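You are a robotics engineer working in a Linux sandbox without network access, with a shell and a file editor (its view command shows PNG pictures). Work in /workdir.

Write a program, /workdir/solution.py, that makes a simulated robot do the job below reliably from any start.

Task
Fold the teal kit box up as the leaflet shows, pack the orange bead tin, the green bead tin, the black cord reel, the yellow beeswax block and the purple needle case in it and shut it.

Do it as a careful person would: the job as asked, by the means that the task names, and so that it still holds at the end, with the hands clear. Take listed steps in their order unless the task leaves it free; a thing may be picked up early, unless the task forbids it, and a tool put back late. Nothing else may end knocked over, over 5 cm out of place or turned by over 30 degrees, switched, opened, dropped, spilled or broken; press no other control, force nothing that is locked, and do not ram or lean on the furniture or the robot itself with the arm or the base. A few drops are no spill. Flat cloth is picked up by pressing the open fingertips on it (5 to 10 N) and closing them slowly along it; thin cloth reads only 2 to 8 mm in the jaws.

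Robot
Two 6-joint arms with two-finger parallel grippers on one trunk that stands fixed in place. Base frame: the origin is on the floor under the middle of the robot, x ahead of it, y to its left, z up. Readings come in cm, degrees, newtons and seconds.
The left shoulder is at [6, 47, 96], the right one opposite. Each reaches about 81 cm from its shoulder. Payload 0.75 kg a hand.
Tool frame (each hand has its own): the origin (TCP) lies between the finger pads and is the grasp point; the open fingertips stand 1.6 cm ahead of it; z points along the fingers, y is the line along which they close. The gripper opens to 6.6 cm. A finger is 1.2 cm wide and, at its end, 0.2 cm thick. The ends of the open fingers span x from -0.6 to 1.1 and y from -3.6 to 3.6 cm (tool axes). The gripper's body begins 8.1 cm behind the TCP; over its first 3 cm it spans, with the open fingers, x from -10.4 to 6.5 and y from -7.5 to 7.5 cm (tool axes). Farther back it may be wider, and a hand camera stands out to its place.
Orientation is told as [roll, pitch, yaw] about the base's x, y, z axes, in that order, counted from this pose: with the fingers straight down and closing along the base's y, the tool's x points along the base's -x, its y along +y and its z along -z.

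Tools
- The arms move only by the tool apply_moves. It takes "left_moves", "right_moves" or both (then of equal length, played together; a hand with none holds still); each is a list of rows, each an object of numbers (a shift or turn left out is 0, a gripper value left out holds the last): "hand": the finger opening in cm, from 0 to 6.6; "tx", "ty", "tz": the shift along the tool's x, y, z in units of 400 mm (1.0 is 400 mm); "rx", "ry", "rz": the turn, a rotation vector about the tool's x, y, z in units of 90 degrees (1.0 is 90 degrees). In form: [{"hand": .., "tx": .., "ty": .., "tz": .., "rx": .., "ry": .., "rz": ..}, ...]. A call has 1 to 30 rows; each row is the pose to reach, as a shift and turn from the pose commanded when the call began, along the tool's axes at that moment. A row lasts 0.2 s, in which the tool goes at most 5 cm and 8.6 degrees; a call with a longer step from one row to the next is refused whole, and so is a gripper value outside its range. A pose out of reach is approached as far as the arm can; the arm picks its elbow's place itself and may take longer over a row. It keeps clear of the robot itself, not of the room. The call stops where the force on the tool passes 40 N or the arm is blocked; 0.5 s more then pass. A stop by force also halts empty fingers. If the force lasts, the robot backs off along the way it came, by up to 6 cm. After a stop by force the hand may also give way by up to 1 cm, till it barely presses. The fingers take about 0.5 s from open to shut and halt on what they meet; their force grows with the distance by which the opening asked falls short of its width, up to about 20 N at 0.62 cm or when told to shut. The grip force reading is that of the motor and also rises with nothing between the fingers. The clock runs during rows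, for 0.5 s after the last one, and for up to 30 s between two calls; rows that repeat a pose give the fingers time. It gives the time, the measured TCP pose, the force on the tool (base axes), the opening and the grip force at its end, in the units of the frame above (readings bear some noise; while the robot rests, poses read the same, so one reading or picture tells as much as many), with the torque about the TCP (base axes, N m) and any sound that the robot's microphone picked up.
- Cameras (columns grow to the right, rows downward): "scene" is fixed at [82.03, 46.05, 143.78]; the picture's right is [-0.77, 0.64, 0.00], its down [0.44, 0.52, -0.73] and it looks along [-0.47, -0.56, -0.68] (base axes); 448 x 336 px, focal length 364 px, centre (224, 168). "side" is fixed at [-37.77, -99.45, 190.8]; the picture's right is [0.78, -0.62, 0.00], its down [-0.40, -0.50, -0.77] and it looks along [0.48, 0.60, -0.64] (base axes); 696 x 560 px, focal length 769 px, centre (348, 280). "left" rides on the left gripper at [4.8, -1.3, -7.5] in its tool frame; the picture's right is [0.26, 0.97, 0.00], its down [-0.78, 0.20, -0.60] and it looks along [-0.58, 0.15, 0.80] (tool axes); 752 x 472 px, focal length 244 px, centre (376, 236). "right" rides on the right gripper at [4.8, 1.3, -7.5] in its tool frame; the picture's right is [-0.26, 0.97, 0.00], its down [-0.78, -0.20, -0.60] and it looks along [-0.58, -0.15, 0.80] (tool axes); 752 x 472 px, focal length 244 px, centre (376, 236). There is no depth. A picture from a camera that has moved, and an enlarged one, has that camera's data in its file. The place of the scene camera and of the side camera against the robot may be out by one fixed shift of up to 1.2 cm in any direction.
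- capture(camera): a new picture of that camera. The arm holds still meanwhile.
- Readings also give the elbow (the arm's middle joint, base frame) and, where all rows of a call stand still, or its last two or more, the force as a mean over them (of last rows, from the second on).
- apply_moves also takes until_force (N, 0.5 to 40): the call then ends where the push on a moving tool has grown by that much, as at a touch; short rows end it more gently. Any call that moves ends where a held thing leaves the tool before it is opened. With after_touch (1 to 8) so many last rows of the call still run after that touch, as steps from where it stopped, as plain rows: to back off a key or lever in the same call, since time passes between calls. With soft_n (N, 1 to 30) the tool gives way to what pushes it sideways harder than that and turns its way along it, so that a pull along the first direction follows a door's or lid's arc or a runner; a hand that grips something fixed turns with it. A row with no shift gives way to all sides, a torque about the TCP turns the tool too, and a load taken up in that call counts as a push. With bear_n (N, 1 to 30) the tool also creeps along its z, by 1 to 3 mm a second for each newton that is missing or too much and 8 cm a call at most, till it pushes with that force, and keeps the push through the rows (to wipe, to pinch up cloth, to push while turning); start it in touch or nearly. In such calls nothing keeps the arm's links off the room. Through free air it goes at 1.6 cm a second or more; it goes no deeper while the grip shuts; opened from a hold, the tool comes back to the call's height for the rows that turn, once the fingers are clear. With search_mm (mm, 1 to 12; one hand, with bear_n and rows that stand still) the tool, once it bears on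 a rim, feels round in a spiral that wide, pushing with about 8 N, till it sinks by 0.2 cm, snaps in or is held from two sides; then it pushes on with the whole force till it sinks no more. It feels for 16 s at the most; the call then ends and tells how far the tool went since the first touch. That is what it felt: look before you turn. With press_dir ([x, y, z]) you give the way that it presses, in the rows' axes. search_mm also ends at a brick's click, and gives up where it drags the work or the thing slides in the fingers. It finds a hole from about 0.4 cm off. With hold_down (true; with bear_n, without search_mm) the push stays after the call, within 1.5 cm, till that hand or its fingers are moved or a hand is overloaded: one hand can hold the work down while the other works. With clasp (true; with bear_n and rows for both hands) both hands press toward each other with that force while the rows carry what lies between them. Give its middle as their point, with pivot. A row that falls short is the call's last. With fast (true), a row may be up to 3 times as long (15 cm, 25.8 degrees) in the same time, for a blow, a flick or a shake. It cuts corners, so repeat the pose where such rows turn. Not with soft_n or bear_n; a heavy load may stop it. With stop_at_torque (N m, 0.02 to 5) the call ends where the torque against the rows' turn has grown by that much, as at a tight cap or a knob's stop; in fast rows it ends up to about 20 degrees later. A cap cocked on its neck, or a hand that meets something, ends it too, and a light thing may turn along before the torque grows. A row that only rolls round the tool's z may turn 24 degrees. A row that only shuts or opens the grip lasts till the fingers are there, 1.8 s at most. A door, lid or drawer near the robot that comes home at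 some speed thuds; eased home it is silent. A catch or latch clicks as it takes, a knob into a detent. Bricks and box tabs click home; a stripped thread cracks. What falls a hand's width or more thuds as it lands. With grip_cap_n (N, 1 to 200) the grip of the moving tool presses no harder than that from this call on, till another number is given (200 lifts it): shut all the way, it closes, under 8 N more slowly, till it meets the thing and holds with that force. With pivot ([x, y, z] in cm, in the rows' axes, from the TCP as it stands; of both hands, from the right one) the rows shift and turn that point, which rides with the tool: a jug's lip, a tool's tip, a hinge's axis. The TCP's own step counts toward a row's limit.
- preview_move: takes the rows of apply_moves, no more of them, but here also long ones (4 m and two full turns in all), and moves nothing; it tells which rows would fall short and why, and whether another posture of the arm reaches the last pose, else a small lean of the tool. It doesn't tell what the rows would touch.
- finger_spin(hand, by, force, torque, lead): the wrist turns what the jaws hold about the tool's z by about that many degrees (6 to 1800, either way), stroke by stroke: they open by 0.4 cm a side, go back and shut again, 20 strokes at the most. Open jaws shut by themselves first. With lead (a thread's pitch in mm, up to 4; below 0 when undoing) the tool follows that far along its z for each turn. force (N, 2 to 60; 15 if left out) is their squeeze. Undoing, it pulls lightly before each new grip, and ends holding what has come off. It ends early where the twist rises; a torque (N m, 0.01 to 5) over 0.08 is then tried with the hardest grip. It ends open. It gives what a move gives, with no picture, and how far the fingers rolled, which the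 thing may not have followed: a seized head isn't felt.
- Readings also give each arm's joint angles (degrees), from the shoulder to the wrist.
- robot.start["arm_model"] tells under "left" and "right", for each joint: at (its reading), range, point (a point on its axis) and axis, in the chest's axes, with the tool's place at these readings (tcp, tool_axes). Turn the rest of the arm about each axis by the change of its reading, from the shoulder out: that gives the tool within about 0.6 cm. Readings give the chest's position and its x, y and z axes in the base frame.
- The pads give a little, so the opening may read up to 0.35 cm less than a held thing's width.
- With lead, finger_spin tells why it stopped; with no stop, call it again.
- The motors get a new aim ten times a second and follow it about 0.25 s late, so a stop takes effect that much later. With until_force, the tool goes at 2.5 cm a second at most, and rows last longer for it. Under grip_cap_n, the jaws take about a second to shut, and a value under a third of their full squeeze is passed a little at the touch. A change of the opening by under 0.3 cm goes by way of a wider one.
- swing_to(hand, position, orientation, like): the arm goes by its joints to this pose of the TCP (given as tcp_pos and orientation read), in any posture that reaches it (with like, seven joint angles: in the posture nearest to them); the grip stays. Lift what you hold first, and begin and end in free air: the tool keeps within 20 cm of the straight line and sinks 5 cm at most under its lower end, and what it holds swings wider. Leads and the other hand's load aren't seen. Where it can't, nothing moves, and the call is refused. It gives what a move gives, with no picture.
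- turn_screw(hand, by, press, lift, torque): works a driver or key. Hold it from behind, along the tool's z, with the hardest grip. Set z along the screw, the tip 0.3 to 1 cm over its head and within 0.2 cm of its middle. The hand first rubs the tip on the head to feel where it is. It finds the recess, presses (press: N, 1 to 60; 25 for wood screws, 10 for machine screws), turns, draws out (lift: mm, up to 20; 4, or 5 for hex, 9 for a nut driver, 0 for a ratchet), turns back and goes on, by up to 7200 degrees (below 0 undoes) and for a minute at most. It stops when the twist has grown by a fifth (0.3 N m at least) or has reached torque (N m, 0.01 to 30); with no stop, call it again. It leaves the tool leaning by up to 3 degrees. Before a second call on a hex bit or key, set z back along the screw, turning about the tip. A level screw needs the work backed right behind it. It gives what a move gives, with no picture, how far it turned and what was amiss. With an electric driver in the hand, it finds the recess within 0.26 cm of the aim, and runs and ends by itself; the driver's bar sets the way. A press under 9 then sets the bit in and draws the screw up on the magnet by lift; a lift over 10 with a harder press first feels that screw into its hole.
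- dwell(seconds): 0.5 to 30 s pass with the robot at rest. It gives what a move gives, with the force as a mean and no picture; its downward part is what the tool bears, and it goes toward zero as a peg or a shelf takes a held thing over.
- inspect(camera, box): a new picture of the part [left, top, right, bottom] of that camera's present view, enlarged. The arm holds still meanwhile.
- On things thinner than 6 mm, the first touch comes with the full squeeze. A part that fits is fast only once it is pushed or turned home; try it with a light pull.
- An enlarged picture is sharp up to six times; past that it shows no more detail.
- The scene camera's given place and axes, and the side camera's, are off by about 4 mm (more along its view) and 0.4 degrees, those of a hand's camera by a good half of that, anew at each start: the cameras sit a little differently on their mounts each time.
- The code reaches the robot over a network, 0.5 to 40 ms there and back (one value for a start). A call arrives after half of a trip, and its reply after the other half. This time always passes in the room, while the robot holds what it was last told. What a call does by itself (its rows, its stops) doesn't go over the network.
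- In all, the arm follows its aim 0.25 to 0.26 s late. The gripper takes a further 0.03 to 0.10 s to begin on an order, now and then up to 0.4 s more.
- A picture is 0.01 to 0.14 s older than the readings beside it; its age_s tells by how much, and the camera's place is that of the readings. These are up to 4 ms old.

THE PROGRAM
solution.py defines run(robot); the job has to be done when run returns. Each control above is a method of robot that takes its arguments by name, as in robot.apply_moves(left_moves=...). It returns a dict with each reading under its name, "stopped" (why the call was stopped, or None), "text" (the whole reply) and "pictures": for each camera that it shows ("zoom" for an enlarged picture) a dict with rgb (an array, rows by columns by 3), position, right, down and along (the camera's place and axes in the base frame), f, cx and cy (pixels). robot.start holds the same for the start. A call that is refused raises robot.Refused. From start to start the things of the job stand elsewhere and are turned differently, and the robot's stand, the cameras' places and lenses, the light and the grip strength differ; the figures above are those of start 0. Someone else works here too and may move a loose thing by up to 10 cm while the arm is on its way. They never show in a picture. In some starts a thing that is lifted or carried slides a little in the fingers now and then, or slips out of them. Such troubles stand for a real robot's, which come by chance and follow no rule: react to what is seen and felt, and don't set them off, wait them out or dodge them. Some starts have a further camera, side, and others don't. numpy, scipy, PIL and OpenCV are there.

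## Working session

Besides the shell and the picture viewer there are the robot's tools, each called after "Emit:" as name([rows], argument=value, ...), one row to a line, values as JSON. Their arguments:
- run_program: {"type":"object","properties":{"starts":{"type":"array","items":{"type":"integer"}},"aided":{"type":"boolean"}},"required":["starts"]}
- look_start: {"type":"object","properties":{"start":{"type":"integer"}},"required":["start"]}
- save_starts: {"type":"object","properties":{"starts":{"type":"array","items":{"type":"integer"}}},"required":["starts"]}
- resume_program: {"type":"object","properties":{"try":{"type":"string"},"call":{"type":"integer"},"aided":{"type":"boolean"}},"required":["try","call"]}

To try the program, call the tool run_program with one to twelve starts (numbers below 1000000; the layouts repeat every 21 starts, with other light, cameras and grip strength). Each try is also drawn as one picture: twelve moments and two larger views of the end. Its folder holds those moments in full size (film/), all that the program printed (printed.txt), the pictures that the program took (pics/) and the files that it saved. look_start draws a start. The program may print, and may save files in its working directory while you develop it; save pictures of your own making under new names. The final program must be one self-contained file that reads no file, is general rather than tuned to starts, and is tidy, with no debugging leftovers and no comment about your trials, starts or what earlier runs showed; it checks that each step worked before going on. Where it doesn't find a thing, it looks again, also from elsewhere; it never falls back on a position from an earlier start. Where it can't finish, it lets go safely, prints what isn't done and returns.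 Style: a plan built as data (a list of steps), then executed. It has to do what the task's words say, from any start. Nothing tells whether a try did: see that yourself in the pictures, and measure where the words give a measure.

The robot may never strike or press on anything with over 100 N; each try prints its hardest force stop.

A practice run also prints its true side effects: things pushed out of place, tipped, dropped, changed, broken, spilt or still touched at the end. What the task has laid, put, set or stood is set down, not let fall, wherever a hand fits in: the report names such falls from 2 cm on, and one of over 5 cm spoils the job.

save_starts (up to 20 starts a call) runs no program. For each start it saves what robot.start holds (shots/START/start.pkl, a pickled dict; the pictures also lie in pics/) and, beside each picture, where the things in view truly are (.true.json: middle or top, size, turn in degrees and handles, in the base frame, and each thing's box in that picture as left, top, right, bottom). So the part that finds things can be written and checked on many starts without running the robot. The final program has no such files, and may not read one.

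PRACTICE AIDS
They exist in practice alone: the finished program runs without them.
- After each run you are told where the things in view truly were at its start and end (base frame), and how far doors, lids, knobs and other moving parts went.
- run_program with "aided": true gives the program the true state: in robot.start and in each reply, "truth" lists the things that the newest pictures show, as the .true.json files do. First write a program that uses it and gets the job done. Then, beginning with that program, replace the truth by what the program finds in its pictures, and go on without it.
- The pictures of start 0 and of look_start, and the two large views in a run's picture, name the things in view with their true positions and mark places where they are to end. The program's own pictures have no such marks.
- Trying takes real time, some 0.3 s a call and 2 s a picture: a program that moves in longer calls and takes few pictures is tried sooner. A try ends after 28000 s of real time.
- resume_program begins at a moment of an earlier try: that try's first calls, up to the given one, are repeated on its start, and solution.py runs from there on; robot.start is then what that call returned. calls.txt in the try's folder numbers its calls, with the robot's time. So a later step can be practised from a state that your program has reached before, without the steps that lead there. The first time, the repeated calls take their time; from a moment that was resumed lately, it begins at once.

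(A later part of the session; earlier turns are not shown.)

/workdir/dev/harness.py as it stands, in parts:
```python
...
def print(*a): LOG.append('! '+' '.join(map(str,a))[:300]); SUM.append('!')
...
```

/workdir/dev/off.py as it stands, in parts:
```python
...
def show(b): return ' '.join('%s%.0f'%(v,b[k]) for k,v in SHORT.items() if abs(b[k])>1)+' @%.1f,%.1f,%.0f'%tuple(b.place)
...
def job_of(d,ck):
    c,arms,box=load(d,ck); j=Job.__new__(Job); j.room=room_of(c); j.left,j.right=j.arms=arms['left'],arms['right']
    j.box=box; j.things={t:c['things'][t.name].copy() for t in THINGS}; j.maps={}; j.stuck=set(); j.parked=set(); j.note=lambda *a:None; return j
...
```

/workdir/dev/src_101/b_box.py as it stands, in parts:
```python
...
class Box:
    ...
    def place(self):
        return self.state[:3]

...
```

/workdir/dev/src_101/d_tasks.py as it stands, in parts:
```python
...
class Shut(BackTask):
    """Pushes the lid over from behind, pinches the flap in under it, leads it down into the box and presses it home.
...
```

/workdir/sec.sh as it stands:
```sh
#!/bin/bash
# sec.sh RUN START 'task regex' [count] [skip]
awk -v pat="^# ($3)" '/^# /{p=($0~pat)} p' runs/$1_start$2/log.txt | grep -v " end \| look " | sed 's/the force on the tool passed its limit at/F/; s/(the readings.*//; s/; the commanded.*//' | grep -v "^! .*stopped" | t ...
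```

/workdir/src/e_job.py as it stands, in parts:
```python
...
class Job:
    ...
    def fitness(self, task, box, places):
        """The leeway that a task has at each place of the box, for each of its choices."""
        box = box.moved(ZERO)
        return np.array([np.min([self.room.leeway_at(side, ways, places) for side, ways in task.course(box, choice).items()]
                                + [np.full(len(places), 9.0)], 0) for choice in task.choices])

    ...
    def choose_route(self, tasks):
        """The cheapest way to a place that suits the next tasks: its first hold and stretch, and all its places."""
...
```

```bash
cd /workdir && ./sec.sh 101 48 'lid' 60 | cut -c1-200; echo; ./sec.sh 101 50 'lid' 45 | cut -c1-200
```

```text
# lid call 832 t=1334
  832 route [34.0,16.0,0.0] 2.56 11.19 1 w6.60 g0 F-4/2 | BW39 LID-0 FL54 @30.9,10.8,-9 t0
  838 route [34.0,16.0,0.0] 2.56 12.19 1 w6.60 g0 F-5/0 | BW39 LID-0 FL54 @30.9,10.8,-9 t0
  844 route [34.0,16.0,0.0] 2.56 11.19 1 w6.57 g0 F-5/0 | BW39 LID-0 FL54 @30.9,10.8,-9 t0
  850 route [34.0,16.0,0.0] 2.56 12.19 1 w6.57 g0 F-4/1 | BW39 LID-0 FL54 @30.9,10.8,-9 t0
  856 route [34.0,16.0,0.0] 2.56 11.19 1 w6.57 g0 F-4/-0 | BW39 LID-0 FL54 @30.9,10.8,-9 t0
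  862 route [34.0,16.0,0.0] 2.56 11.19 1 w6.57 g0 F-4/0 | BW39 LID-0 FL54 @30.9,10.8,-9 t0
  868 route [34.0,16.0,0.0] 2.56 11.19 1 w6.60 g0 F-5/1 | BW39 LID-0 FL54 @30.9,10.8,-9 t0
  874 route [34.0,16.0,0.0] 2.56 11.19 1 w6.60 g0 F-4/-0 | BW39 LID-0 FL54 @30.9,10.8,-9 t0
  880 route [34.0,16.0,0.0] 2.56 12.19 1 w6.60 g0 F-3/0 | BW39 LID-0 FL54 @30.9,10.8,-9 t0
  886 route [34.0,16.0,0.0] 2.56 11.19 1 w6.57 g0 F-5/-0 | BW39 LID-0 FL54 @30.9,10.8,-9 t0
  892 route [34.0,16.0,0.0] 2.56 12.19 1 w6.60 g0 F-5/-0 | BW39 LID-0 FL54 @30.9,10.8,-9 t0
  898 route [34.0,16.0,0.0] 2.56 11.19 1 w6.57 g0 F-4/-1 | BW39 LID-0 FL54 @30.9,10.8,-9 t0
  904 route [34.0,16.0,0.0] 2.56 12.19 1 w6.57 g0 F-5/1 | BW39 LID-0 FL54 @30.9,10.8,-9 t0
  910 route [34.0,16.0,0.0] 2.56 11.19 1 w6.60 g0 F-5/-0 | BW39 LID-0 FL54 @30.9,10.8,-9 t0
! lid: the box doesn't get to a place for the lid
= est FW90 WT83 IW96 BW37 LID2 FL54 LS90 LF90 LB90 LW99 RS90 RF90 RB102 RW97 @31.4,10.9,-8
= tru FW89 WT89 IW90 BW39 FL54 LS89 LF90 LB91 LW99 RS90 RF90 RB102 RW97 @30.9,10.8,-9 t0
# lid call 923 t=1448
  923 route [34.0,16.0,0.0] 2.56 12.19 1 w6.60 g0 F-2/-1 | BW39 LID-0 FL54 @30.9,10.8,-9 t0
  929 route [34.0,16.0,0.0] 2.56 12.19 1 w6.60 g0 F-4/0 | BW39 LID-0 FL54 @30.9,10.8,-9 t0
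  935 route [34.0,16.0,0.0] 2.56 12.19 1 w6.60 g0 F-4/-1 | BW39 LID-0 FL54 @30.9,10.8,-9 t0
  941 route [34.0,16.0,0.0] 2.56 12.19 1 w6.60 g0 F-5/0 | BW39 LID-0 FL54 @30.9,10.8,-9 t0
  947 route [34.0,16.0,0.0] 2.56 11.19 1 w6.57 g0 F-4/-0 | BW39 LID-0 FL54 @30.9,10.8,-9 t0
  953 route [34.0,16.0,0.0] 2.56 11.19 1 w6.60 g0 F-4/1 | BW39 LID-0 FL54 @30.9,10.8,-9 t0
  959 route [34.0,16.0,0.0] 2.56 11.19 1 w6.60 g0 F-3/-1 | BW39 LID-0 FL54 @30.9,10.8,-9 t0
  965 route [34.0,16.0,0.0] 2.56 12.19 1 w6.57 g0 F-3/-0 | BW39 LID-0 FL54 @30.9,10.8,-9 t0
  971 route [34.0,16.0,0.0] 2.56 11.19 1 w6.57 g0 F-5/-0 | BW39 LID-0 FL54 @30.9,10.8,-9 t0
  977 route [34.0,16.0,0.0] 2.56 12.19 1 w6.60 g0 F-4/0 | BW39 LID-0 FL54 @30.9,10.8,-9 t0
  983 route [34.0,16.0,0.0] 2.56 11.19 1 w6.60 g0 F-4/0 | BW39 LID-0 FL54 @30.9,10.8,-9 t0
  989 route [34.0,16.0,0.0] 2.56 11.19 1 w6.57 g0 F-5/0 | BW39 LID-0 FL54 @30.9,10.8,-9 t0
  995 route [34.0,16.0,0.0] 2.56 11.19 1 w6.57 g0 F-4/1 | BW39 LID-0 FL54 @30.9,10.8,-9 t0
  1001 route [34.0,16.0,0.0] 2.56 12.19 1 w6.60 g0 F-4/-0 | BW39 LID-0 FL54 @30.9,10.8,-9 t0
! lid: the box doesn't get to a place for the lid
= est FW90 WT83 IW96 BW37 LID1 FL55 LS90 LF90 LB90 LW99 RS90 RF90 RB101 RW97 @31.5,10.9,-8
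= tru FW89 WT89 IW90 BW39 FL54 LS89 LF90 LB91 LW99 RS90 RF90 RB102 RW97 @30.9,10.8,-9 t0
# lid call 1014 t=1567
  1014 route [34.0,16.0,0.0] 2.56 12.19 1 w6.60 g0 F-2/0 | BW39 LID-0 FL54 @30.9,10.8,-9 t0
  1020 route [34.0,16.0,0.0] 2.56 11.19 1 w6.57 g0 F-5/-0 | BW39 LID-0 FL54 @30.9,10.8,-9 t0
  1026 route [34.0,16.0,0.0] 2.56 12.19 1 w6.57 g0 F-4/0 | BW39 LID-0 FL54 @30.9,10.8,-9 t0
  1032 route [34.0,16.0,0.0] 2.56 12.19 1 w6.60 g0 F-4/0 | BW39 LID-0 FL54 @30.9,10.8,-9 t0
  1038 route [34.0,16.0,0.0] 2.56 12.19 1 w6.57 g0 F-4/1 | BW39 LID-0 FL54 @30.9,10.8,-9 t0
  1044 route [34.0,16.0,0.0] 2.56 11.19 1 w6.57 g0 F-5/-0 | BW39 LID-0 FL54 @30.9,10.8,-9 t0
  1050 route [34.0,16.0,0.0] 2.56 11.19 1 w6.57 g0 F-4/-0 | BW39 LID-0 FL54 @30.9,10.8,-9 t0
  1056 route [34.0,16.0,0.0] 2.56 12.19 1 w6.57 g0 F-5/1 | BW39 LID-0 FL54 @30.9,10.8,-9 t0
  1062 route [34.0,16.0,0.0] 2.56 12.19 1 w6.60 g0 F-4/1 | BW39 LID-0 FL54 @30.9,10.8,-9 t0
  1068 route [34.0,16.0,0.0] 2.56 12.19 1 w6.57 g0 F-4/-1 | BW39 LID-0 FL54 @30.9,10.8,-9 t0
  1074 route [34.0,16.0,0.0] 2.56 12.19 1 w6.57 g0 F-4/-1 | BW39 LID-0 FL54 @30.9,10.8,-9 t0
  1080 route [34.0,16.0,0.0] 2.56 12.19 1 w6.57 g0 F-4/0 | BW39 LID-0 FL54 @30.9,10.8,-9 t0
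  1086 route [34.0,16.0,0.0] 2.56 12.19 1 w6.60 g0 F-4/1 | BW39 LID-0 FL54 @30.9,10.8,-9 t0
  1092 route [34.0,16.0,0.0] 2.56 11.19 1 w6.57 g0 F-3/0 | BW39 LID-0 FL54 @30.9,10.8,-9 t0
! lid: the box doesn't get to a place for the lid
= est FW90 WT83 IW96 BW38 FL55 LS90 LF90 LB90 LW99 RS90 RF90 RB102 RW97 @31.5,10.9,-8
= tru FW89 WT89 IW90 BW39 FL54 LS89 LF90 LB91 LW99 RS90 RF90 RB102 RW97 @30.9,10.8,-9 t0
# lid call 1105 t=1684
  1105 route [34.0,16.0,0.0] 2.56 12.19 1 w6.57 g0 F-2/0 | BW39 LID-0 FL54 @30.9,10.8,-9 t0
  1111 route [34.0,16.0,0.0] 2.56 11.19 1 w6.57 g0 F-6/-0 | BW39 LID-0 FL54 @30.9,10.8,-9 t0
  1117 route [34.0,16.0,0.0] 2.56 12.19 1 w6.57 g0 F-4/1 | BW39 LID-0 FL54 @30.9,10.8,-9 t0
  1123 route [34.0,16.0,0.0] 2.56 12.19 1 w6.60 g0 F-5/-1 | BW39 LID-0 FL54 @30.9,10.8,-9 t0
  1129 route [34.0,16.0,0.0] 2.56 12.19 1 w6.60 g0 F-4/-1 | BW39 LID-0 FL54 @30.9,10.8,-9 t0

# lid call 706 t=1186
  706 route [34.0,16.0,0.0] 2.54 30.12 1 w6.60 g0 F-4/-1 | BW34 LID-0 FL56 @31.8,3.7,-27 t0
  723 hold [-0.11,-0.11,-0.2] 18.60 w3.47 g0 F19/-2 | BW34 LID-0 FL56 @33.4,16.0,0 t0
  729 over [[-5.09,18.12],[-0.37,13.51]] w6.60 g0 F0/18 | BW34 LID6 FL56 @33.4,15.8,-1 t0
  734 bend [[-2.81,17.14],[-0.19,14.16]] w3.97 g0 F-4/17 | BW34 LID6 FL70 @33.4,15.8,-1 t0
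  736 bend [[-3.25,16.76],[-0.27,14.15]] w3.97 g0 F-4/18 | BW34 LID7 FL80 @33.4,15.8,-1 t0
  737 bend [[-3.2,16.22],[-0.26,14.2]] w3.56 g0 F-1/18 | BW34 LID8 FL89 @33.4,15.8,-1 t0
  739 bend [[-3.21,15.77],[-0.46,14.09]] w3.22 g0 F3/18 | BW34 LID8 FL99 @33.4,15.8,-1 t0
  741 bend [[-2.8,15.15],[-0.4,13.79]] w2.76 g1 F3/17 | BW34 LID7 FL116 @33.4,15.8,-1 t0
  743 bend [[-2.38,14.84],[-0.31,13.58]] w2.42 g2 F4/18 | BW34 LID9 FL127 @33.4,15.8,-1 t0
  746 gentle [[-2.26,14.74],[-0.13,13.46]] w2.48 g2 F2/19 | BW34 LID9 FL128 @33.4,15.8,-1 t0
  749 lead 126 [[-7.58,11.75],[-5.1,11.85]] w2.48 g3 F4/18 | BW34 LID33 FL132 @33.4,15.8,-1 t0
  750 lead 144 [[-9.51,9.01],[-7.18,9.86]] w2.48 g2 F2/18 | BW34 LID51 FL131 @33.4,15.8,-1 t0
  753 lead 158 [[-10.43,6.54],[-8.36,7.96]] w2.51 g3 F2/-3 | BW34 LID66 FL131 @33.6,15.7,-2 t0
  755 lead 168 [[-10.3,5.06],[-9.05,6.28]] w1.74 g13 F5/-3 | BW34 LID77 FL157 @33.7,15.7,-1 t0
  757 home [[-11.92,4.95],[-9.07,5.81]] w2.98 g1 F-1/-3 | BW34 LID82 FL96 @33.7,15.8,-2 t0
  759 home [[-12.75,5.18],[-9.06,5.28]] w3.69 g0 F-3/-2 | BW34 LID86 FL92 @33.7,15.8,-2 t0
  760 home [[-12.79,5.44],[-9.22,4.67]] w3.66 g0 F-2/-2 | BW34 LID90 FL89 @33.7,15.8,-2 t0
  763 pressed [[-12.52,4.82],[-8.94,4.06]] w3.66 g0 F2/-2 | BW34 LID95 FL85 @33.7,15.8,-2 t0
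= est FW90 WT83 IW96 BW85 LID77 FL141 LS90 LF90 LB103 LW99 RS90 RF90 RB103 RW98 @34.1,15.9,-2
= tru FW89 WT95 IW84 BW85 LID78 FL88 LS90 LF90 LB91 LW99 RS91 RF90 RB92 RW98 @33.7,15.8,-2 t0
# lid call 770 t=1280
  STOP stopped in row 2 (left hand): F 50 N 
# lid call 804 t=1328
  808 hold [-0.22,-0.12,-0.39] 21.70 w3.53 g0 F22/3 | BW49 LID35 FL64 @33.4,15.2,0 t0
  814 over [[-2.55,17.13],[2.26,12.61]] w6.60 g0 F2/21 | BW49 LID42 FL64 @33.4,15.3,0 t0
  819 bend [[-0.56,15.84],[2.31,13.0]] w4.03 g0 F-4/21 | BW49 LID47 FL82 @33.4,15.3,0 t0
  821 bend [[-0.91,15.3],[2.27,12.82]] w4.03 g0 F-3/20 | BW49 LID47 FL84 @33.4,15.3,0 t0
  822 bend [[-0.87,14.79],[2.15,12.77]] w3.63 g1 F-1/21 | BW49 LID48 FL93 @33.4,15.3,0 t0
  824 bend [[-0.67,14.0],[1.95,12.46]] w3.04 g1 F3/20 | BW49 LID56 FL104 @33.4,15.3,0 t0
  825 bend [[-0.37,13.53],[2.24,12.1]] w2.98 g2 F1/20 | BW49 LID58 FL112 @33.4,15.3,0 t0
  827 bend [[0.33,13.08],[2.28,11.93]] w2.26 g3 F3/20 | BW49 LID58 FL130 @33.4,15.3,0 t0
  830 gentle [[0.22,13.03],[2.12,11.92]] w2.20 g2 F1/20 | BW49 LID59 FL132 @33.4,15.3,0 t0
  834 lead 126 [[-6.57,11.61],[-4.37,11.67]] w2.20 g2 F2/20 | BW49 LID65 FL116 @33.4,15.3,0 t0
  837 lead 144 [[-11.14,8.87],[-6.55,10.42]] w4.84 g3 F16/20 | BW49 LID64 FL82 @33.4,15.3,0 t0
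! lid: the lid doesn't follow the fingers
# lid call 874 t=1423
  874 route [34.0,16.0,0.0] 2.54 1.00 1 w6.60 g0 F-6/3 | BW44 LID35 FL64 @33.1,14.6,4 t0
  889 hold [-0.15,0.04,-0.4] 19.80 w3.44 g0 F20/2 | BW44 LID36 FL64 @33.4,15.5,-2 t0
  894 over [[-2.24,17.31],[2.48,12.74]] w6.57 g0 F-4/19 | BW44 LID42 FL64 @33.4,15.5,-2 t0
  898 bend [[-0.34,15.76],[2.47,12.96]] w3.97 g0 F-4/19 | BW44 LID46 FL82 @33.4,15.5,-2 t0
  900 bend [[-0.59,15.15],[2.54,12.7]] w3.97 g0 F-4/19 | BW44 LID47 FL87 @33.4,15.5,-2 t0
  901 bend [[-0.64,14.66],[2.34,12.64]] w3.60 g0 F-4/19 | BW44 LID49 FL96 @33.4,15.5,-2 t0
  903 bend [[-0.5,14.13],[2.26,12.48]] w3.22 g1 F1/18 | BW44 LID53 FL103 @33.4,15.5,-2 t0
  904 bend [[-0.19,13.58],[2.3,12.19]] w2.85 g1 F2/19 | BW44 LID57 FL114 @33.4,15.5,-2 t0
```

```bash
cd /workdir && ./sec.sh 101 46 '(lid|bent)' 70 | cut -c1-200; for s in 35 43 38 46 47 48 49 50 51 52; do echo "-- $s"; grep -B1 -E '^! ' runs/101_start$s/log.txt | grep -v '^--' | cut -c1-170 | head -14; done
```

```text
# lid call 827 t=1396
  834 hold [-0.16,-0.04,-0.14] 21.10 w3.51 g0 F21/3 | BW37 LID-0 FL54 @32.1,13.0,-9 t0
  840 over [[-4.82,18.62],[-0.07,14.02]] w6.61 g0 F-4/19 | BW37 LID6 FL55 @32.1,13.1,-9 t0
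  845 bend [[-2.77,16.95],[-0.1,13.93]] w4.03 g0 F-5/19 | BW37 LID6 FL70 @32.1,13.1,-9 t0
  847 bend [[-3.08,16.61],[-0.02,13.99]] w4.03 g0 F-4/20 | BW37 LID7 FL79 @32.1,13.1,-9 t0
  848 bend [[-3.18,16.01],[-0.18,13.98]] w3.62 g0 F-2/20 | BW37 LID8 FL89 @32.1,13.1,-9 t0
  850 bend [[-3.09,15.87],[-0.27,14.14]] w3.31 g0 F2/18 | BW37 LID7 FL93 @32.1,13.1,-9 t0
  852 bend [[-2.69,15.29],[-0.4,13.98]] w2.64 g3 F4/18 | BW37 LID8 FL110 @32.1,13.1,-9 t0
  854 bend [[-2.2,14.88],[-0.1,13.61]] w2.46 g4 F4/19 | BW37 LID8 FL124 @32.1,13.1,-9 t0
  857 gentle [[-1.96,14.67],[-0.11,13.56]] w2.15 g3 F2/18 | BW37 LID8 FL132 @32.1,13.1,-9 t0
  861 lead 126 [[-7.56,11.5],[-5.36,11.58]] w2.20 g4 F0/19 | BW37 LID36 FL134 @32.1,13.1,-9 t0
  STOP stopped in row 2 (left hand): the held thing left the tool
  867 lead 144 [[-10.16,9.26],[-8.05,9.99]] w2.23 g2 F0/22 | BW37 LID56 FL107 @32.1,13.0,-10 t0
! lid: the lid doesn't follow the fingers
# bent flap call 878 t=1462
  885 hold [-0.26,0.3,0.23] 25.40 w0.20 g33 F25/2 | BW48 LID30 FL79 @31.7,12.7,-7 t0
  887 reach [[4.86,14.92],[5.77,16.0]] w1.42 g0 F0/25 | BW48 LID24 FL63 @31.8,12.8,-8 t0
  888 grip [[5.29,15.5],[5.4,15.63]] w0.17 g33 F0/24 | BW48 LID28 FL67 @31.8,12.8,-8 t0
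  889 lift [68.67,140.0,-0.15] [[4.34,15.95],[4.45,16.08]] [-0.26,0.3,0.23] w0.17 g33 F-1/25 | BW48 LID27 FL63 @31.8,12.8,-8 t0
  890 lift [76.45,140.0,0.13] [[2.32,16.73],[2.43,16.86]] [-0.26,0.3,0.23] w0.17 g33 F-5/25 | BW48 LID22 FL56 @31.8,12.8,-8 t0
  891 lift [84.22,140.0,0.42] [[0.24,17.18],[0.35,17.31]] [-0.26,0.3,0.23] w0.17 g33 F-6/26 | BW48 LID20 FL48 @31.8,12.8,-8 t1
  892 lift [92.0,140.0,0.7] [[-1.76,17.4],[-1.65,17.53]] [-0.26,0.3,0.23] w0.17 g34 F-8/26 | BW48 LID20 FL41 @31.7,12.9,-8 t1
  893 raised [[-1.81,17.44],[-1.7,17.57]] w0.17 g33 F-6/26 | BW48 LID20 FL41 @31.7,12.9,-8 t1
= est FW90 WT83 IW96 BW46 LID28 FL61 LS90 LF90 LB102 LW98 RS90 RF90 RB102 RW98 @32.1,12.9,-8
= tru FW89 WT95 IW84 BW49 LID25 FL62 LS90 LF90 LB102 LW98 RS92 RF90 RB102 RW98 @31.7,12.8,-8 t0
= est FW90 WT83 IW96 BW46 LID28 FL61 LS90 LF90 LB102 LW98 RS90 RF90 RB102 RW98 @32.1,12.9,-8
= tru FW89 WT95 IW84 BW49 LID25 FL62 LS90 LF90 LB102 LW98 RS92 RF90 RB102 RW98 @31.7,12.8,-8 t0
# lid call 904 t=1499
  904 route [34.0,16.0,0.0] 2.56 11.19 1 w6.58 g0 F-6/3 | BW49 LID25 FL62 @31.7,12.8,-8 t0
  921 hold [-0.31,-0.05,-0.16] 18.30 w3.48 g0 F18/2 | BW48 LID25 FL63 @33.6,15.9,0 t0
  927 over [[-2.8,17.35],[1.96,12.77]] w6.61 g0 F3/19 | BW48 LID34 FL63 @33.6,15.9,0 t0
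  932 bend [[-0.88,16.25],[1.97,13.36]] w4.06 g0 F-5/18 | BW48 LID36 FL78 @33.6,15.9,0 t0
  934 bend [[-1.28,15.7],[1.9,13.17]] w4.06 g0 F-4/18 | BW48 LID37 FL83 @33.6,15.9,0 t0
  935 bend [[-1.18,15.22],[1.81,13.21]] w3.60 g0 F-2/18 | BW48 LID37 FL92 @33.6,15.9,0 t0
  937 bend [[-1.07,14.89],[1.68,13.22]] w3.22 g1 F3/19 | BW48 LID39 FL98 @33.6,15.9,0 t0
  938 bend [[-0.63,14.16],[1.81,12.78]] w2.81 g1 F1/19 | BW48 LID43 FL114 @33.6,15.9,0 t0
  940 bend [[-0.26,13.86],[1.67,12.68]] w2.26 g3 F6/19 | BW48 LID48 FL124 @33.6,15.9,0 t0
  943 gentle [[0.0,13.66],[1.71,12.63]] w2.00 g3 F4/18 | BW48 LID46 FL135 @33.6,15.9,0 t0
  947 lead 126 [[-7.08,11.56],[-5.09,11.64]] w2.00 g4 F2/18 | BW48 LID48 FL130 @33.6,15.9,0 t0
  948 lead 144 [[-9.52,9.28],[-7.67,9.94]] w1.97 g3 F1/18 | BW48 LID56 FL122 @33.6,15.9,0 t0
  951 lead 158 [[-10.36,6.76],[-8.72,7.85]] w1.97 g3 F2/-4 | BW48 LID71 FL119 @33.7,16.0,0 t0
  953 lead 168 [[-10.48,4.96],[-9.06,6.32]] w1.97 g3 F3/-3 | BW48 LID81 FL117 @33.7,16.1,0 t0
  955 home [[-11.81,4.75],[-9.06,5.57]] w2.87 g0 F-2/-2 | BW48 LID86 FL91 @33.8,15.8,1 t0
  957 home [[-12.81,5.19],[-9.13,5.28]] w3.68 g0 F-3/-2 | BW48 LID88 FL90 @33.8,15.8,1 t0
  958 home [[-12.81,5.48],[-9.21,4.7]] w3.68 g0 F-3/-3 | BW48 LID91 FL88 @33.8,15.8,1 t0
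  961 pressed [[-12.51,4.88],[-8.91,4.12]] w3.68 g0 F4/-2 | BW48 LID95 FL85 @33.8,15.8,1 t0
= est FW90 WT83 IW96 BW88 LID92 FL61 LS90 LF90 LB103 LW98 RS90 RF90 RB103 RW98 @34.2,16.0,1
= tru FW89 WT95 IW84 BW87 LID95 FL85 LS90 LF90 LB91 LW98 RS92 RF90 RB92 RW98 @33.7,15.9,1 t0
-- 35
  STOP stopped in row 29 (left hand): the force on the tool passed its limit at 40 N (the readings are from after the stop); the commande
! left side: stopped in row 29 (left hand): the force on the tool passed its limit at 40 N (the readings are from after the stop); the commanded pose is now the measured 
  STOP stopped in row 19 (left hand): the force on the tool passed its limit at 40 N (the readings are from after the stop); the commande
! right side: stopped in row 19 (left hand): the force on the tool passed its limit at 40 N (the readings are from after the stop); the commanded pose is now the measured
  STOP stopped in row 23 (left hand): the force on the tool passed its limit at 40 N (the readings are from after the stop); the commande
! wall top: stopped in row 23 (left hand): the force on the tool passed its limit at 40 N (the readings are from after the stop); the commanded pose is now the measured o
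  413 roll 189.90 18 [[-2.75,4.35],[1.29,2.5]] w4.44 g5 F33/24 | FW92 WT45 IW52 @37.2,14.4,139 t0
! inner wall: the inner wall doesn't come over
  STOP stopped in row 4 (left hand): the force on the tool passed its limit at 40 N (the readings are from after the stop); the commanded
! left back ear: stopped in row 4 (left hand): the force on the tool passed its limit at 40 N (the readings are from after the stop); the commanded pose is now the measur
-- 43
-- 38
  STOP stopped in row 25 (left hand): the force on the tool passed its limit at 47 N (the readings are from after the stop); the commande
! left side: stopped in row 25 (left hand): the force on the tool passed its limit at 47 N (the readings are from after the stop); the commanded pose is now the measured 
-- 46
  462 narrow [[-3.67,0.67],[-0.09,0.34]] w3.60 g0 F4/31 | FW87 WT81 IW60 @34.4,4.8,179 t0
! inner wall: the inner wall's edge is caught on a finger
  867 lead 144 [[-10.16,9.26],[-8.05,9.99]] w2.23 g2 F0/22 | BW37 LID56 FL107 @32.1,13.0,-10 t0
! lid: the lid doesn't follow the fingers
-- 47
  STOP stopped in row 2 (left hand): the force on the tool passed its limit at 44 N (the readings are from after the stop); the commanded
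! left side: stopped in row 2 (left hand): the force on the tool passed its limit at 44 N (the readings are from after the stop); the commanded pose is now the measured o
  702 carry 0.00 0.08 [-0.05,0.16,0.08] 0 w0.00 g24 F2/1 |  @37.1,12.2,-50 t0
! purple needle case: the purple needle case isn't in the hand
-- 48
  STOP stopped in row 21 (left hand): the force on the tool passed its limit at 40 N (the readings are from after the stop); the commande
! right side: stopped in row 21 (left hand): the force on the tool passed its limit at 40 N (the readings are from after the stop); the commanded pose is now the measured
  STOP stopped in row 2 (left hand): the force on the tool passed its limit at 46 N (the readings are from after the stop); the commanded
! left side: stopped in row 2 (left hand): the force on the tool passed its limit at 46 N (the readings are from after the stop); the commanded pose is now the measured o
  STOP stopped in row 2 (left hand): the force on the tool passed its limit at 46 N (the readings are from after the stop); the commanded
! left side: stopped in row 2 (left hand): the force on the tool passed its limit at 46 N (the readings are from after the stop); the commanded pose is now the measured o
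  406 roll 174.27 12 [[-3.31,5.04],[0.79,2.79]] w4.68 g4 F22/20 | FW93 WT60 IW20 @32.9,1.4,179 t0
! inner wall: the inner wall doesn't come over
  STOP stopped in row 2 (left hand): the force on the tool passed its limit at 47 N (the readings are from after the stop); the commanded
! right wing: stopped in row 2 (left hand): the force on the tool passed its limit at 47 N (the readings are from after the stop); the commanded pose is now the measured 
  778 carry 0.00 0.08 [-0.0,0.17,0.08] 0 w0.00 g0 F2/2 |  @30.3,11.1,-10 t0
! green bead tin: the green bead tin isn't in the hand
  916 look 0 0.93 [] w6.60 g0 F-5/0 | BW39 LID-0 FL54 @30.9,10.8,-9 t0
! lid: the box doesn't get to a place for the lid
-- 49
  STOP stopped in row 2 (left hand): the force on the tool passed its limit at 41 N (the readings are from after the stop); the commanded
! right front ear: stopped in row 2 (left hand): the force on the tool passed its limit at 41 N (the readings are from after the stop); the commanded pose is now the meas
  704 carry 0.05 0.00 [0.07,0.06,0.09] 3.10 w0.05 g0 F-3/0 |  @37.7,12.1,-50 t0
! orange bead tin: the orange bead tin isn't in the hand
-- 50
  STOP stopped in row 2 (left hand): the force on the tool passed its limit at 50 N (the readings are from after the stop); the commanded
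! lid: stopped in row 2 (left hand): the force on the tool passed its limit at 50 N (the readings are from after the stop); the commanded pose is now the measured one
  837 lead 144 [[-11.14,8.87],[-6.55,10.42]] w4.84 g3 F16/20 | BW49 LID64 FL82 @33.4,15.3,0 t0
! lid: the lid doesn't follow the fingers
  918 lead 144 [[-10.85,9.45],[-6.74,10.82]] w4.34 g5 F24/20 | BW44 LID64 FL82 @33.4,15.6,-1 t0
! lid: the lid doesn't follow the fingers
  963 lead 144 [[-10.8,8.4],[-5.45,10.28]] w5.67 g4 F15/20 | BW50 LID64 FL82 @33.5,15.1,0 t0
! lid: the lid doesn't follow the fingers
  1009 lead 144 [[-10.69,8.72],[-5.92,10.38]] w5.05 g4 F19/19 | BW51 LID64 FL82 @33.9,14.2,3 t0
! lid: the lid doesn't follow the fingers
-- 51
-- 52
  STOP stopped in row 23 (left hand): the force on the tool passed its limit at 40 N (the readings are from after the stop); the commande
! right side: stopped in row 23 (left hand): the force on the tool passed its limit at 40 N (the readings are from after the stop); the commanded pose is now the measured
  STOP stopped in row 2 (left hand): the force on the tool passed its limit at 53 N (the readings are from after the stop); the commanded
! flap: stopped in row 2 (left hand): the force on the tool passed its limit at 53 N (the readings are from after the stop); the commanded pose is now the measured one
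```

```bash
cd /workdir && grep -E ' (grip|hold|lift|route|turned) ' runs/101_start48/log.txt | awk 'NR<40' | cut -c1-150 | grep -v 'route \[34.0,16' ; sed -n '833,846p' runs/101_start48/calls.txt | cut -c1-250; grep -n "class Arm" -A150 src/a_core.py
```

```text
  74 grip [[1.96,1.37],[2.9,0.99]] w1.02 g25 F8/0 | RS25 @30.9,18.8,-77 t0
  75 turned [[-1.27,3.21],[-0.56,3.89]] w0.99 g25 F21/0 | RS79 @30.3,20.0,-78 t0
  86 grip [[1.53,2.0],[2.31,1.79]] w0.81 g25 F9/-0 | RS48 @30.2,20.0,-76 t0
  87 turned [[-1.72,2.05],[-1.58,2.18]] w0.19 g25 F9/0 | RS132 @30.1,19.9,-77 t0
  114 route [40.0,18.0,-90.0] 2.98 55.59 1 w6.60 g0 F1/0 | LS0 @29.0,21.1,-77 t0
  190 grip [[1.67,1.59],[2.52,1.23]] w0.93 g23 F3/-1 | LS33 @39.5,17.2,-89 t0
  191 turned [[-2.05,2.09],[-1.91,2.22]] w0.19 g25 F8/1 | LS132 @39.0,17.6,-89 t0
  245 route [42.0,20.0,-40.0] 3.22 6.95 1 w6.57 g0 F-4/-0 | FW0 WT-0 IW-0 @38.4,18.9,-87 t0
  327 route [40.0,16.0,140.0] 1.67 42.88 1 w6.60 g0 F-4/1 | FW0 WT66 IW2 @41.4,22.7,-40 t0
  360 route [34.0,2.0,-180.0] 2.63 33.58 1 w6.60 g0 F-2/-0 | FW0 WT66 IW2 @41.4,22.7,-40 t0
  378 hold [-0.28,-0.26,-0.5] 20.50 w3.50 g0 F20/1 | FW0 WT65 IW1 @32.8,1.3,179 t0
  381 grip [[5.38,2.94],[5.56,2.87]] w0.19 g25 F3/20 | FW0 WT66 IW1 @32.8,1.3,179 t0
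  398 hold [-0.25,-0.38,-0.52] 22.60 w3.50 g0 F23/2 | FW31 WT66 IW0 @32.8,1.4,179 t0
  425 hold [-0.38,-0.34,-0.51] 21.20 w3.44 g0 F21/2 | FW52 WT66 IW9 @32.6,1.0,180 t0
  444 lift [[-1.62,1.25],[0.41,0.56]] w2.14 g21 F11/32 | FW88 WT96 IW63 @32.9,1.4,179 t0
  446 lift [[-1.59,1.15],[0.43,0.46]] w2.14 g21 F9/31 | FW88 WT94 IW66 @32.9,1.4,179 t0
  448 lift [[-1.31,0.95],[0.48,0.35]] w1.89 g20 F10/31 | FW88 WT82 IW83 @32.9,1.4,179 t0
  450 lift [[-1.08,0.86],[0.5,0.34]] w1.67 g26 F9/31 | FW89 WT72 IW98 @32.9,1.5,179 t0
  452 lift [[-1.11,0.68],[0.56,0.11]] w1.77 g25 F3/28 | FW90 WT75 IW104 @32.9,1.5,179 t0
  469 route [58.0,34.0,110.0] 2.26 30.10 1 w6.60 g0 F2/-0 | LW0 @32.3,1.6,171 t0
  505 grip [[0.85,1.37],[1.54,1.09]] w0.74 g25 F10/0 | LW42 @57.1,34.8,107 t0
  506 turned [[-1.45,1.48],[-1.31,1.6]] w0.19 g25 F10/-0 | LW132 @57.5,34.2,106 t0
  563 grip [[0.75,1.38],[1.13,1.25]] w0.40 g13 F1/-0 | RW60 @58.3,32.0,109 t0
  564 turned [[-0.69,1.07],[-0.55,1.2]] w0.19 g25 F7/-0 | RW132 @58.0,32.6,110 t0
  608 grip [[0.91,1.65],[1.2,1.53]] w0.31 g26 F3/1 | FL59 @58.8,32.7,109 t0
  609 turned [[-1.01,1.32],[-0.87,1.45]] w0.19 g25 F6/-0 | FL132 @58.6,32.7,108 t0
  624 route [34.0,12.0,-10.0] 1.71 23.61 1 w6.60 g0 F0/-1 | BW0 LID-0 FL68 @57.6,32.6,116 t0
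  661 route [34.0,12.0,-10.0] 1.71 23.91 1 w6.60 g0 F-4/1 | BW0 LID-0 FL68 @57.6,32.6,116 t0
  677 hold [-0.18,-0.05,-0.03] 22.60 w0.19 g25 F23/1 | BW0 LID0 FL68 @32.9,11.6,-11 t0
  680 grip [[16.95,2.01],[17.13,1.93]] w0.19 g25 F4/23 | BW0 LID-0 FL66 @32.9,11.6,-11 t0
  681 lift [22.93,78.32,0.3] [[15.28,8.36],[15.46,8.32]] [-0.18,-0.05,-0.03] w0.19 g25 F-8/23 | BW0 LID10 FL53 @32.9,11.6,-11 t0
  682 lift [48.93,93.57,0.6] [[10.73,14.38],[10.92,14.39]] [-0.18,-0.05,-0.03] w0.19 g25 F-5/23 | BW0 LID10 FL43 @32.8,11.6,-10 t1
  683 lift [76.43,118.57,0.6] [[3.07,17.88],[3.24,17.97]] [-0.18,-0.05,-0.03] w0.19 g25 F-2/22 | BW0 LID9 FL41 @32.8,11.6,-10 t2
  684 lift [100.0,140.0,0.6] [[-4.31,17.62],[-4.18,17.76]] [-0.18,-0.05,-0.03] w0.19 g25 F-0/22 | BW0 LID11 FL38 @32.8,11.6,-10 t2
833 1335.9 s swing_to
834 1337.0 s apply_moves
835 1338.3 s apply_moves
836 1340.0 s apply_moves
837 1341.5 s swing_to
838 1341.5 s inspect
839 1343.6 s swing_to
840 1344.7 s apply_moves
841 1346.0 s apply_moves
842 1347.8 s apply_moves
843 1349.2 s swing_to
844 1349.2 s inspect
845 1351.3 s swing_to
846 1352.4 s apply_moves
173:class Arm:
174-    """One arm, driven in true coordinates: zero errors, sag, friction and give are allowed for."""
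175-
176-    def __init__(self, robot, side):
177-        self.robot, self.side, self.reply = robot, side, robot.start
178-        self.signs = np.array([-1, 1, 1, -1, 1, -1]) if side == 'left' else np.ones(6)
179-        self.errors = np.zeros(12)  # six joint zeros, then the camera's shift and turn
180-        self.heard, self.grip, self.other = [], WIDE, None
181-        tcp, rot = self.read_pose()
182-        picture = robot.start['pictures'][side]
183-        self.mount = rot.T @ (picture['position'] - tcp), rot.T @ camera_axes(picture)
184-        self.take_stock()
185-
186-    def read_pose(self):
187-        angles = self.reply[self.side + '_orientation']
188-        rot = Rotation.from_euler('xyz', angles, degrees=True).as_matrix() @ FINGERS_DOWN
189-        return np.array(self.reply[self.side + '_tcp_pos']), rot
190-
191-    @property
192-    def joints(self):
193-        return inverse(self.side, *self.read_pose())[0] + self.errors[:6]
194-
195-    @property
196-    def width(self):
197-        return self.reply[self.side + '_gripper_width']
198-
199-    @property
200-    def squeeze(self):
201-        return self.reply[self.side + '_gripper_force']
202-
203-    @property
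204-    def load(self):
205-        return self.reply[self.side + '_contact_force'][2]
206-
207-    def where(self, tip=TIPS):
208-        """The waypoint at which the tool really is."""
209-        tcp, rot = forward(self.side, self.joints)[:2]
210-        return Way(tcp + rot @ tip, rot, tip)
211-
212-    def take_stock(self):
213-        """Starts anew from the measured pose, as the robot does after a stop."""
214-        self.way, self.goal, self.sent = self.where(), self.joints, Way(*self.read_pose(), ZERO)
215-        self.sliding, self.trim = np.zeros(6), np.zeros(6)
216-
217-    def command(self, way, follow=True):
218-        """The pose to order so that the tool comes to rest at this waypoint."""
219-        q = inverse(self.side, way.tcp, way.rot)[0] + self.trim
220-        _, rot, points, axes = forward(self.side, q)
221-        torque = np.sum(axes * np.cross(way.point - points, way.force), 1) / 100
222-        if follow:
223-            self.sliding = np.clip(self.sliding + wrap(np.degrees(q - self.goal)) / 0.15, -1, 1)
224-            if norm(way.force) > 1:
225-                self.sliding[1:3] = np.clip(torque[1:3] / 0.6, -1, 1)
226-        self.goal = q
227-        masses = ((0.8, (points[1] + points[2]) / 2, 2), (0.7, 0.45 * points[2] + 0.55 * points[3], 3),
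228-                  (0.75, points[3] + rot @ [-1, 0, 7], 6))
229-        weight = sum(mass * np.sum(axes * np.cross(centre - points, -UP), 1) * (np.arange(6) < carriers)
230-                     for mass, centre, carriers in masses) * 0.0981
231-        order = (q - self.errors[:6] + JOINT_FRICTION * self.sliding - JOINT_SAG * weight
232-                 + torque / JOINT_STIFFNESS)
233-        return Way(*forward(self.side, order)[:2], ZERO, way.grip)
234-
235-    def call(self, name, **arguments):
236-        self.reply = getattr(self.robot, name)(**arguments)
237-        self.heard.append(str(self.reply.get('heard')))
238-        return self.reply['stopped']
239-
240-    def swing(self, way):
241-        """Goes by the joints to a waypoint in free air."""
242-        self.goal, self.trim = self.joints, np.zeros(6)
243-        order = self.command(way)
244-        angles = Rotation.from_matrix(order.rot @ FINGERS_DOWN).as_euler('xyz', degrees=True)
245-        like = np.degrees(np.insert(self.goal * self.signs, 2, 0))
246-        try:
247-            stopped = self.call('swing_to', hand=self.side, position=order.point.tolist(),
248-                                orientation=angles.tolist(), like=like.tolist())
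249-        except self.robot.Refused as refusal:
250-            self.take_stock()
251-            raise Trouble(f'the {self.side} arm finds no way: {refusal}')
252-        self.way, self.sent = way, order
253-        if stopped:
254-            self.take_stock()
255-            raise Trouble(stopped)
256-
257-    def send(self, orders, **options):
258-        """Plays ordered poses as rows; a stop because the jaws lost touch is no mishap."""
259-        steps, last = [], self.sent
260-        for order in orders:
261-            steps += between(last, order, 4.7, 8.2)
262-            last = order
263-        while steps:
264-            rows, batch, steps = [], steps[:30], steps[30:]
265-            for order in batch:
266-                shift = self.sent.rot.T @ (order.point - self.sent.point) / 40
267-                spin = turn_between(self.sent.rot, order.rot) / 90
268-                rows.append(dict(zip(('tx', 'ty', 'tz', 'rx', 'ry', 'rz'), map(float, (*shift, *spin)))))
269-                if order.grip is not None and abs(order.grip - self.grip) > 0.34 * (0 < order.grip < WIDE):
270-                    self.grip = rows[-1]['hand'] = float(np.clip(order.grip, 0, WIDE))
271-            if 'bear_n' in options:
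272-                options.update(press_dir=(self.sent.rot.T @ -UP).tolist(), hold_down=True)
273-            stopped = self.call('apply_moves', **{self.side + '_moves': rows}, **options)
274-            self.sent = batch[-1]
275-            if stopped:
276-                row, load = re.search(r'row (\d+)', stopped), self.other.load
277-                self.grip, self.other.reply = np.inf, self.reply
278-                if not (row and 'held thing' in stopped):
279-                    self.take_stock()
280-                    self.other.take_stock()
281-                    raise Trouble(stopped)
282-                self.other.press_again(load)
283-                self.sent, rest = Way(*self.read_pose(), ZERO), batch[int(row[1]) - 1:] + steps
284-                if 'bear_n' in options:
285-                    rest = [order.shifted(UP * (self.sent.point - rest[0].point)[2]) for order in rest + rest[-1:] * 3]
286-                steps = between(self.sent, rest[0], 4.7, 8.2) + rest[1:]
287-
288-    def press_again(self, load):
289-        """Takes up its push again after a stop of the other arm has ended it."""
290-        self.sent = Way(*self.read_pose(), ZERO)
291-        for count in range(2 * (norm(self.way.force) > 1)):
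292-            if count and self.load > load - 3:
293-                break
294-            self.sent = self.sent.shifted(UP * count * min(1.5, (load - self.load) / 7))
295-            self.send([self.command(self.way, False)] * 2)
296-
297-    def spread(self, ways, step, angle):
298-        path = []
299-        for way in ways:
300-            path += between(path[-1] if path else self.way, way, step, angle)
301-        return path
302-
303-    def move(self, *ways, hold=0, step=2.5, angle=6, **options):
304-        """Follows waypoints in straight lines and stays for `hold` more rows."""
305-        path = self.spread(ways, step, angle)
306-        orders = [self.command(way) for way in path]
307-        self.way = path[-1]
308-        self.send(orders + orders[-1:] * hold, **options)
309-
310-    def bear(self, *ways, press, pull=ZERO, hold=0, **options):
311-        """Follows waypoints while the robot keeps the tool pressed down with a set force."""
312-        before, force = self.way.force, pull - UP * press
313-        path = self.spread([way.pushing(before) for way in ways], 3, 6)
314-        path += path[-1:] * hold
315-        orders = []
316-        for i, way in enumerate(path):
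317-            plain = self.command(way, False)
318-            order = self.command(way.pushing(before + (force - before) * min(1, (i + 1) / min(3, len(path)))), False)
319-            orders.append(order.shifted(UP * (plain.point - order.point + (plain.rot - order.rot) @ way.tip)[2]))
320-        self.send(orders, bear_n=press, **options)
321-        last = path[-1]
322-        self.way = last.shifted(UP * (self.where(last.tip).point - last.point)[2]).pushing(force)
323-        self.sent = self.command(self.way)
```

```bash
cd /workdir && cat > /tmp/t1.py <<'EOF'
exec(open('/workdir/dev/off.py').read())
j=job_of('runs/101_start48',832)
print(show(j.box))
arm,hold,stretch,route=j.choose_route([Shut()])
print(arm.side,hold,stretch,route)
print(j.fitness(Shut(),j.box,j.box.place[None]))
EOF
python3 /tmp/t1.py; sed -n '/^# green bead tin/,/^# lid call 923/p' runs/101_start48/log.txt | grep -v "route \[34.0,16" | cut -c1-170 | head -70; ls runs/101_start48/film | head -20
```

```text
FW90 WT83 IW96 BW38 FL53 LS90 LF90 LB90 LW98 RS90 RF90 RB102 RW96 @31.2,11.0,-8
left Way(point=array([-8.6744343 ,  1.        , 76.93989338]), rot=array([[ 0.,  1., -0.],
       [ 1.,  0., -0.],
       [ 0.,  0., -1.]]), tip=array([0.  , 0.  , 1.69]), grip=0, force=array([0., 0., 0.])) [[ 32.  12. -10.]
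 [ 34.  12. -10.]
 [ 34.  14. -10.]
 [ 34.  16.   0.]] [[ 32.  12. -10.]
 [ 34.  12. -10.]
 [ 34.  14. -10.]
 [ 34.  16.   0.]]
[[-9.        ]
 [ 0.13844743]]
# green bead tin call 772 t=1258
  775 measured right [59.28,-7.28,72.44] [59.48,-6.63,135.0] [35.58,12.84,110.91] w6.60 g0 F1/2 |  @30.3,11.1,-10 t0
  778 carry 0.00 0.08 [-0.0,0.17,0.08] 0 w0.00 g0 F2/2 |  @30.3,11.1,-10 t0
! green bead tin: the green bead tin isn't in the hand
  784 look 0 0.98 [] w6.57 g0 F-5/3 |  @30.3,11.1,-10 t0
= est FW90 WT83 IW96 BW38 FL56 LS90 LF90 LB92 LW99 RS90 RF90 RB103 RW97 @30.8,11.2,-9
= tru FW89 WT89 IW90 BW39 FL54 LS89 LF90 LB91 LW99 RS90 RF90 RB102 RW97 @30.3,11.1,-10 t0
  799 end w6.60 g0 F-3/2 |  @30.3,11.1,-10 t0
# green bead tin call 799 t=1287
  801 measured right [66.0,-10.0,52.88] [66.43,-9.68,18.43] [35.58,12.62,95.8] w6.60 g0 F3/2 |  @30.3,11.1,-10 t0
  805 carry 3.60 0.24 [0.29,0.15,0.24] 0 w3.60 g12 F2/1 |  @30.3,11.1,-10 t0
  807 carry 3.60 0.24 [-0.0,-0.02,-0.07] 1.54 w3.60 g12 F-6/2 |  @30.3,11.1,-10 t0
  808 carry 3.60 0.24 [-0.0,0.17,0.05] 5.63 w3.60 g12 F-5/-0 |  @30.3,11.1,-10 t0
  809 carry 3.60 0.24 [-0.04,0.11,0.16] 5.63 w3.60 g12 F3/1 |  @30.3,11.1,-10 t0
  816 look 0 0.98 [] w6.57 g0 F-6/2 |  @30.9,10.8,-9 t0
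= est FW90 WT83 IW96 BW38 FL55 LS90 LF90 LB92 LW99 RS90 RF90 RB103 RW97 @31.5,10.9,-8
= tru FW89 WT89 IW90 BW39 FL54 LS89 LF90 LB91 LW99 RS90 RF90 RB102 RW97 @30.9,10.8,-9 t0
  816 end w6.57 g0 F-6/2 |  @30.9,10.8,-9 t0
# black cord reel call 816 t=1313
  818 measured left [29.0,0.22,-75.0] [29.35,-0.43,90.0] [31.86,13.34,-143.03] w6.57 g0 F2/3 |  @30.9,10.8,-9 t0
  823 carry 2.70 0.04 [-0.11,-0.09,0.04] 0 w2.70 g13 F4/2 |  @30.9,10.8,-9 t0
  824 carry 2.70 0.04 [-0.09,-0.1,0.01] 2.72 w2.70 g12 F-4/1 |  @30.9,10.8,-9 t0
  825 carry 2.70 0.04 [-0.11,-0.0,0.08] 5.60 w2.70 g12 F-3/1 |  @30.9,10.8,-9 t0
  826 carry 2.70 0.04 [-0.07,-0.05,0.12] 5.60 w2.70 g12 F-4/1 |  @30.9,10.8,-9 t0
  832 look 0 0.93 [] w6.60 g0 F-4/2 |  @30.9,10.8,-9 t0
= est FW90 WT83 IW96 BW38 FL53 LS90 LF90 LB90 LW98 RS90 RF90 RB102 RW96 @31.2,11.0,-8
= tru FW89 WT89 IW90 BW39 FL54 LS89 LF90 LB91 LW99 RS90 RF90 RB102 RW97 @30.9,10.8,-9 t0
  832 end w6.60 g0 F-4/2 |  @30.9,10.8,-9 t0
# lid call 832 t=1334
  838 look 0 0.93 [] w6.60 g0 F-5/0 | BW39 LID-0 FL54 @30.9,10.8,-9 t0
  844 look 0 0.92 [] w6.57 g0 F-5/0 | BW39 LID-0 FL54 @30.9,10.8,-9 t0
  850 look 0 0.93 [] w6.57 g0 F-4/1 | BW39 LID-0 FL54 @30.9,10.8,-9 t0
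  856 look 0 0.92 [] w6.57 g0 F-4/-0 | BW39 LID-0 FL54 @30.9,10.8,-9 t0
  862 look 0 0.92 [] w6.57 g0 F-4/0 | BW39 LID-0 FL54 @30.9,10.8,-9 t0
  868 look 0 0.93 [] w6.60 g0 F-5/1 | BW39 LID-0 FL54 @30.9,10.8,-9 t0
  874 look 0 0.92 [] w6.60 g0 F-4/-0 | BW39 LID-0 FL54 @30.9,10.8,-9 t0
  880 look 0 0.92 [] w6.60 g0 F-3/0 | BW39 LID-0 FL54 @30.9,10.8,-9 t0
  886 look 0 0.93 [] w6.57 g0 F-5/-0 | BW39 LID-0 FL54 @30.9,10.8,-9 t0
  892 look 0 0.92 [] w6.60 g0 F-5/-0 | BW39 LID-0 FL54 @30.9,10.8,-9 t0
  898 look 0 0.94 [] w6.57 g0 F-4/-1 | BW39 LID-0 FL54 @30.9,10.8,-9 t0
  904 look 0 0.92 [] w6.57 g0 F-5/1 | BW39 LID-0 FL54 @30.9,10.8,-9 t0
  910 look 0 0.93 [] w6.60 g0 F-5/-0 | BW39 LID-0 FL54 @30.9,10.8,-9 t0
  916 look 0 0.93 [] w6.60 g0 F-5/0 | BW39 LID-0 FL54 @30.9,10.8,-9 t0
! lid: the box doesn't get to a place for the lid
  921 look 0 0.93 [1.53,2.15,1.45] w6.60 g0 F3/0 | BW39 LID-0 FL54 @30.9,10.8,-9 t0
  923 look 1 0.92 [0.73,0.99,0.53] w6.60 g0 F-2/-1 | BW39 LID-0 FL54 @30.9,10.8,-9 t0
= est FW90 WT83 IW96 BW37 LID2 FL54 LS90 LF90 LB90 LW99 RS90 RF90 RB102 RW97 @31.4,10.9,-8
= tru FW89 WT89 IW90 BW39 FL54 LS89 LF90 LB91 LW99 RS90 RF90 RB102 RW97 @30.9,10.8,-9 t0
  923 end w6.60 g0 F-2/-1 | BW39 LID-0 FL54 @30.9,10.8,-9 t0
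# lid call 923 t=1448
00_0s.png
01_47s.png
02_120s.png
03_191s.png
04_297s.png
05_465s.png
06_706s.png
07_873s.png
08_1075s.png
09_1327s.png
10_1813s.png
11_2031s.png
```

```bash
cd /workdir && head -3 runs/101_start48/calls.txt; sed -n '624,642p;828,850p' runs/101_start48/calls.txt | tr '\n' ';'; sed -n 325,350p src/a_core.py; python3 dev/mont.py 2 700 runs/101_start48/film/09_1327s.png runs/101_start48/film/10_1813s.png
```

```text
1 1.8 s swing_to
2 3.2 s swing_to
3 3.2 s capture
624 1047.5 s inspect;625 1051.2 s swing_to;626 1052.0 s swing_to;627 1052.0 s capture;628 1053.2 s apply_moves;629 1054.1 s apply_moves;630 1055.0 s apply_moves;631 1055.9 s apply_moves;632 1057.2 s apply_moves;633 1059.6 s apply_moves;634 1060.5 s apply_moves;635 1061.4 s apply_moves;636 1064.7 s apply_moves;637 1068.4 s apply_moves;638 1069.3 s apply_moves;639 1070.6 s apply_moves;640 1072.0 s apply_moves;641 1073.1 s apply_moves;642 1074.6 s apply_moves;828 1329.8 s apply_moves;829 1330.9 s apply_moves;830 1332.4 s apply_moves;831 1333.7 s swing_to;832 1333.7 s inspect;833 1335.9 s swing_to;834 1337.0 s apply_moves;835 1338.3 s apply_moves;836 1340.0 s apply_moves;837 1341.5 s swing_to;838 1341.5 s inspect;839 1343.6 s swing_to;840 1344.7 s apply_moves;841 1346.0 s apply_moves;842 1347.8 s apply_moves;843 1349.2 s swing_to;844 1349.2 s inspect;845 1351.3 s swing_to;846 1352.4 s apply_moves;847 1353.7 s apply_moves;848 1355.5 s apply_moves;849 1356.9 s swing_to;850 1356.9 s inspect;    def settle(self, *ways, within=0.1, tries=3, **options):
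        """Moves to a waypoint, then corrects what the readings show to be left over."""
        self.move(*ways, hold=1, **options)
        way = self.way
        for _ in range(tries):
            if norm(way.point - self.where(way.tip).point) < within:
                break
            left_over = inverse(self.side, way.tcp, way.rot)[0] - self.joints
            self.trim = np.clip(self.trim + 0.8 * left_over, -0.05, 0.05)
            self.move(way, hold=1)

    def rise(self, height):
        """Lets go, lifts the fingertips to this height over the table and opens the hand."""
        way = self.way.pushing(ZERO).opened(min(WIDE, self.width + 0.9))
        lift = max(0, TABLE + height - way.point[2])
        self.move(way, way.shifted(UP * lift * 0.7), way.shifted(UP * lift).opened(WIDE),
                  step=3, hold=1, grip_cap_n=200)

    def wait(self, seconds):
        self.call('dwell', seconds=seconds)


def camera_axes(picture):
    axes = np.column_stack([picture['right'], picture['down'], picture['along']])
    return Rotation.from_matrix(axes).as_matrix()
```

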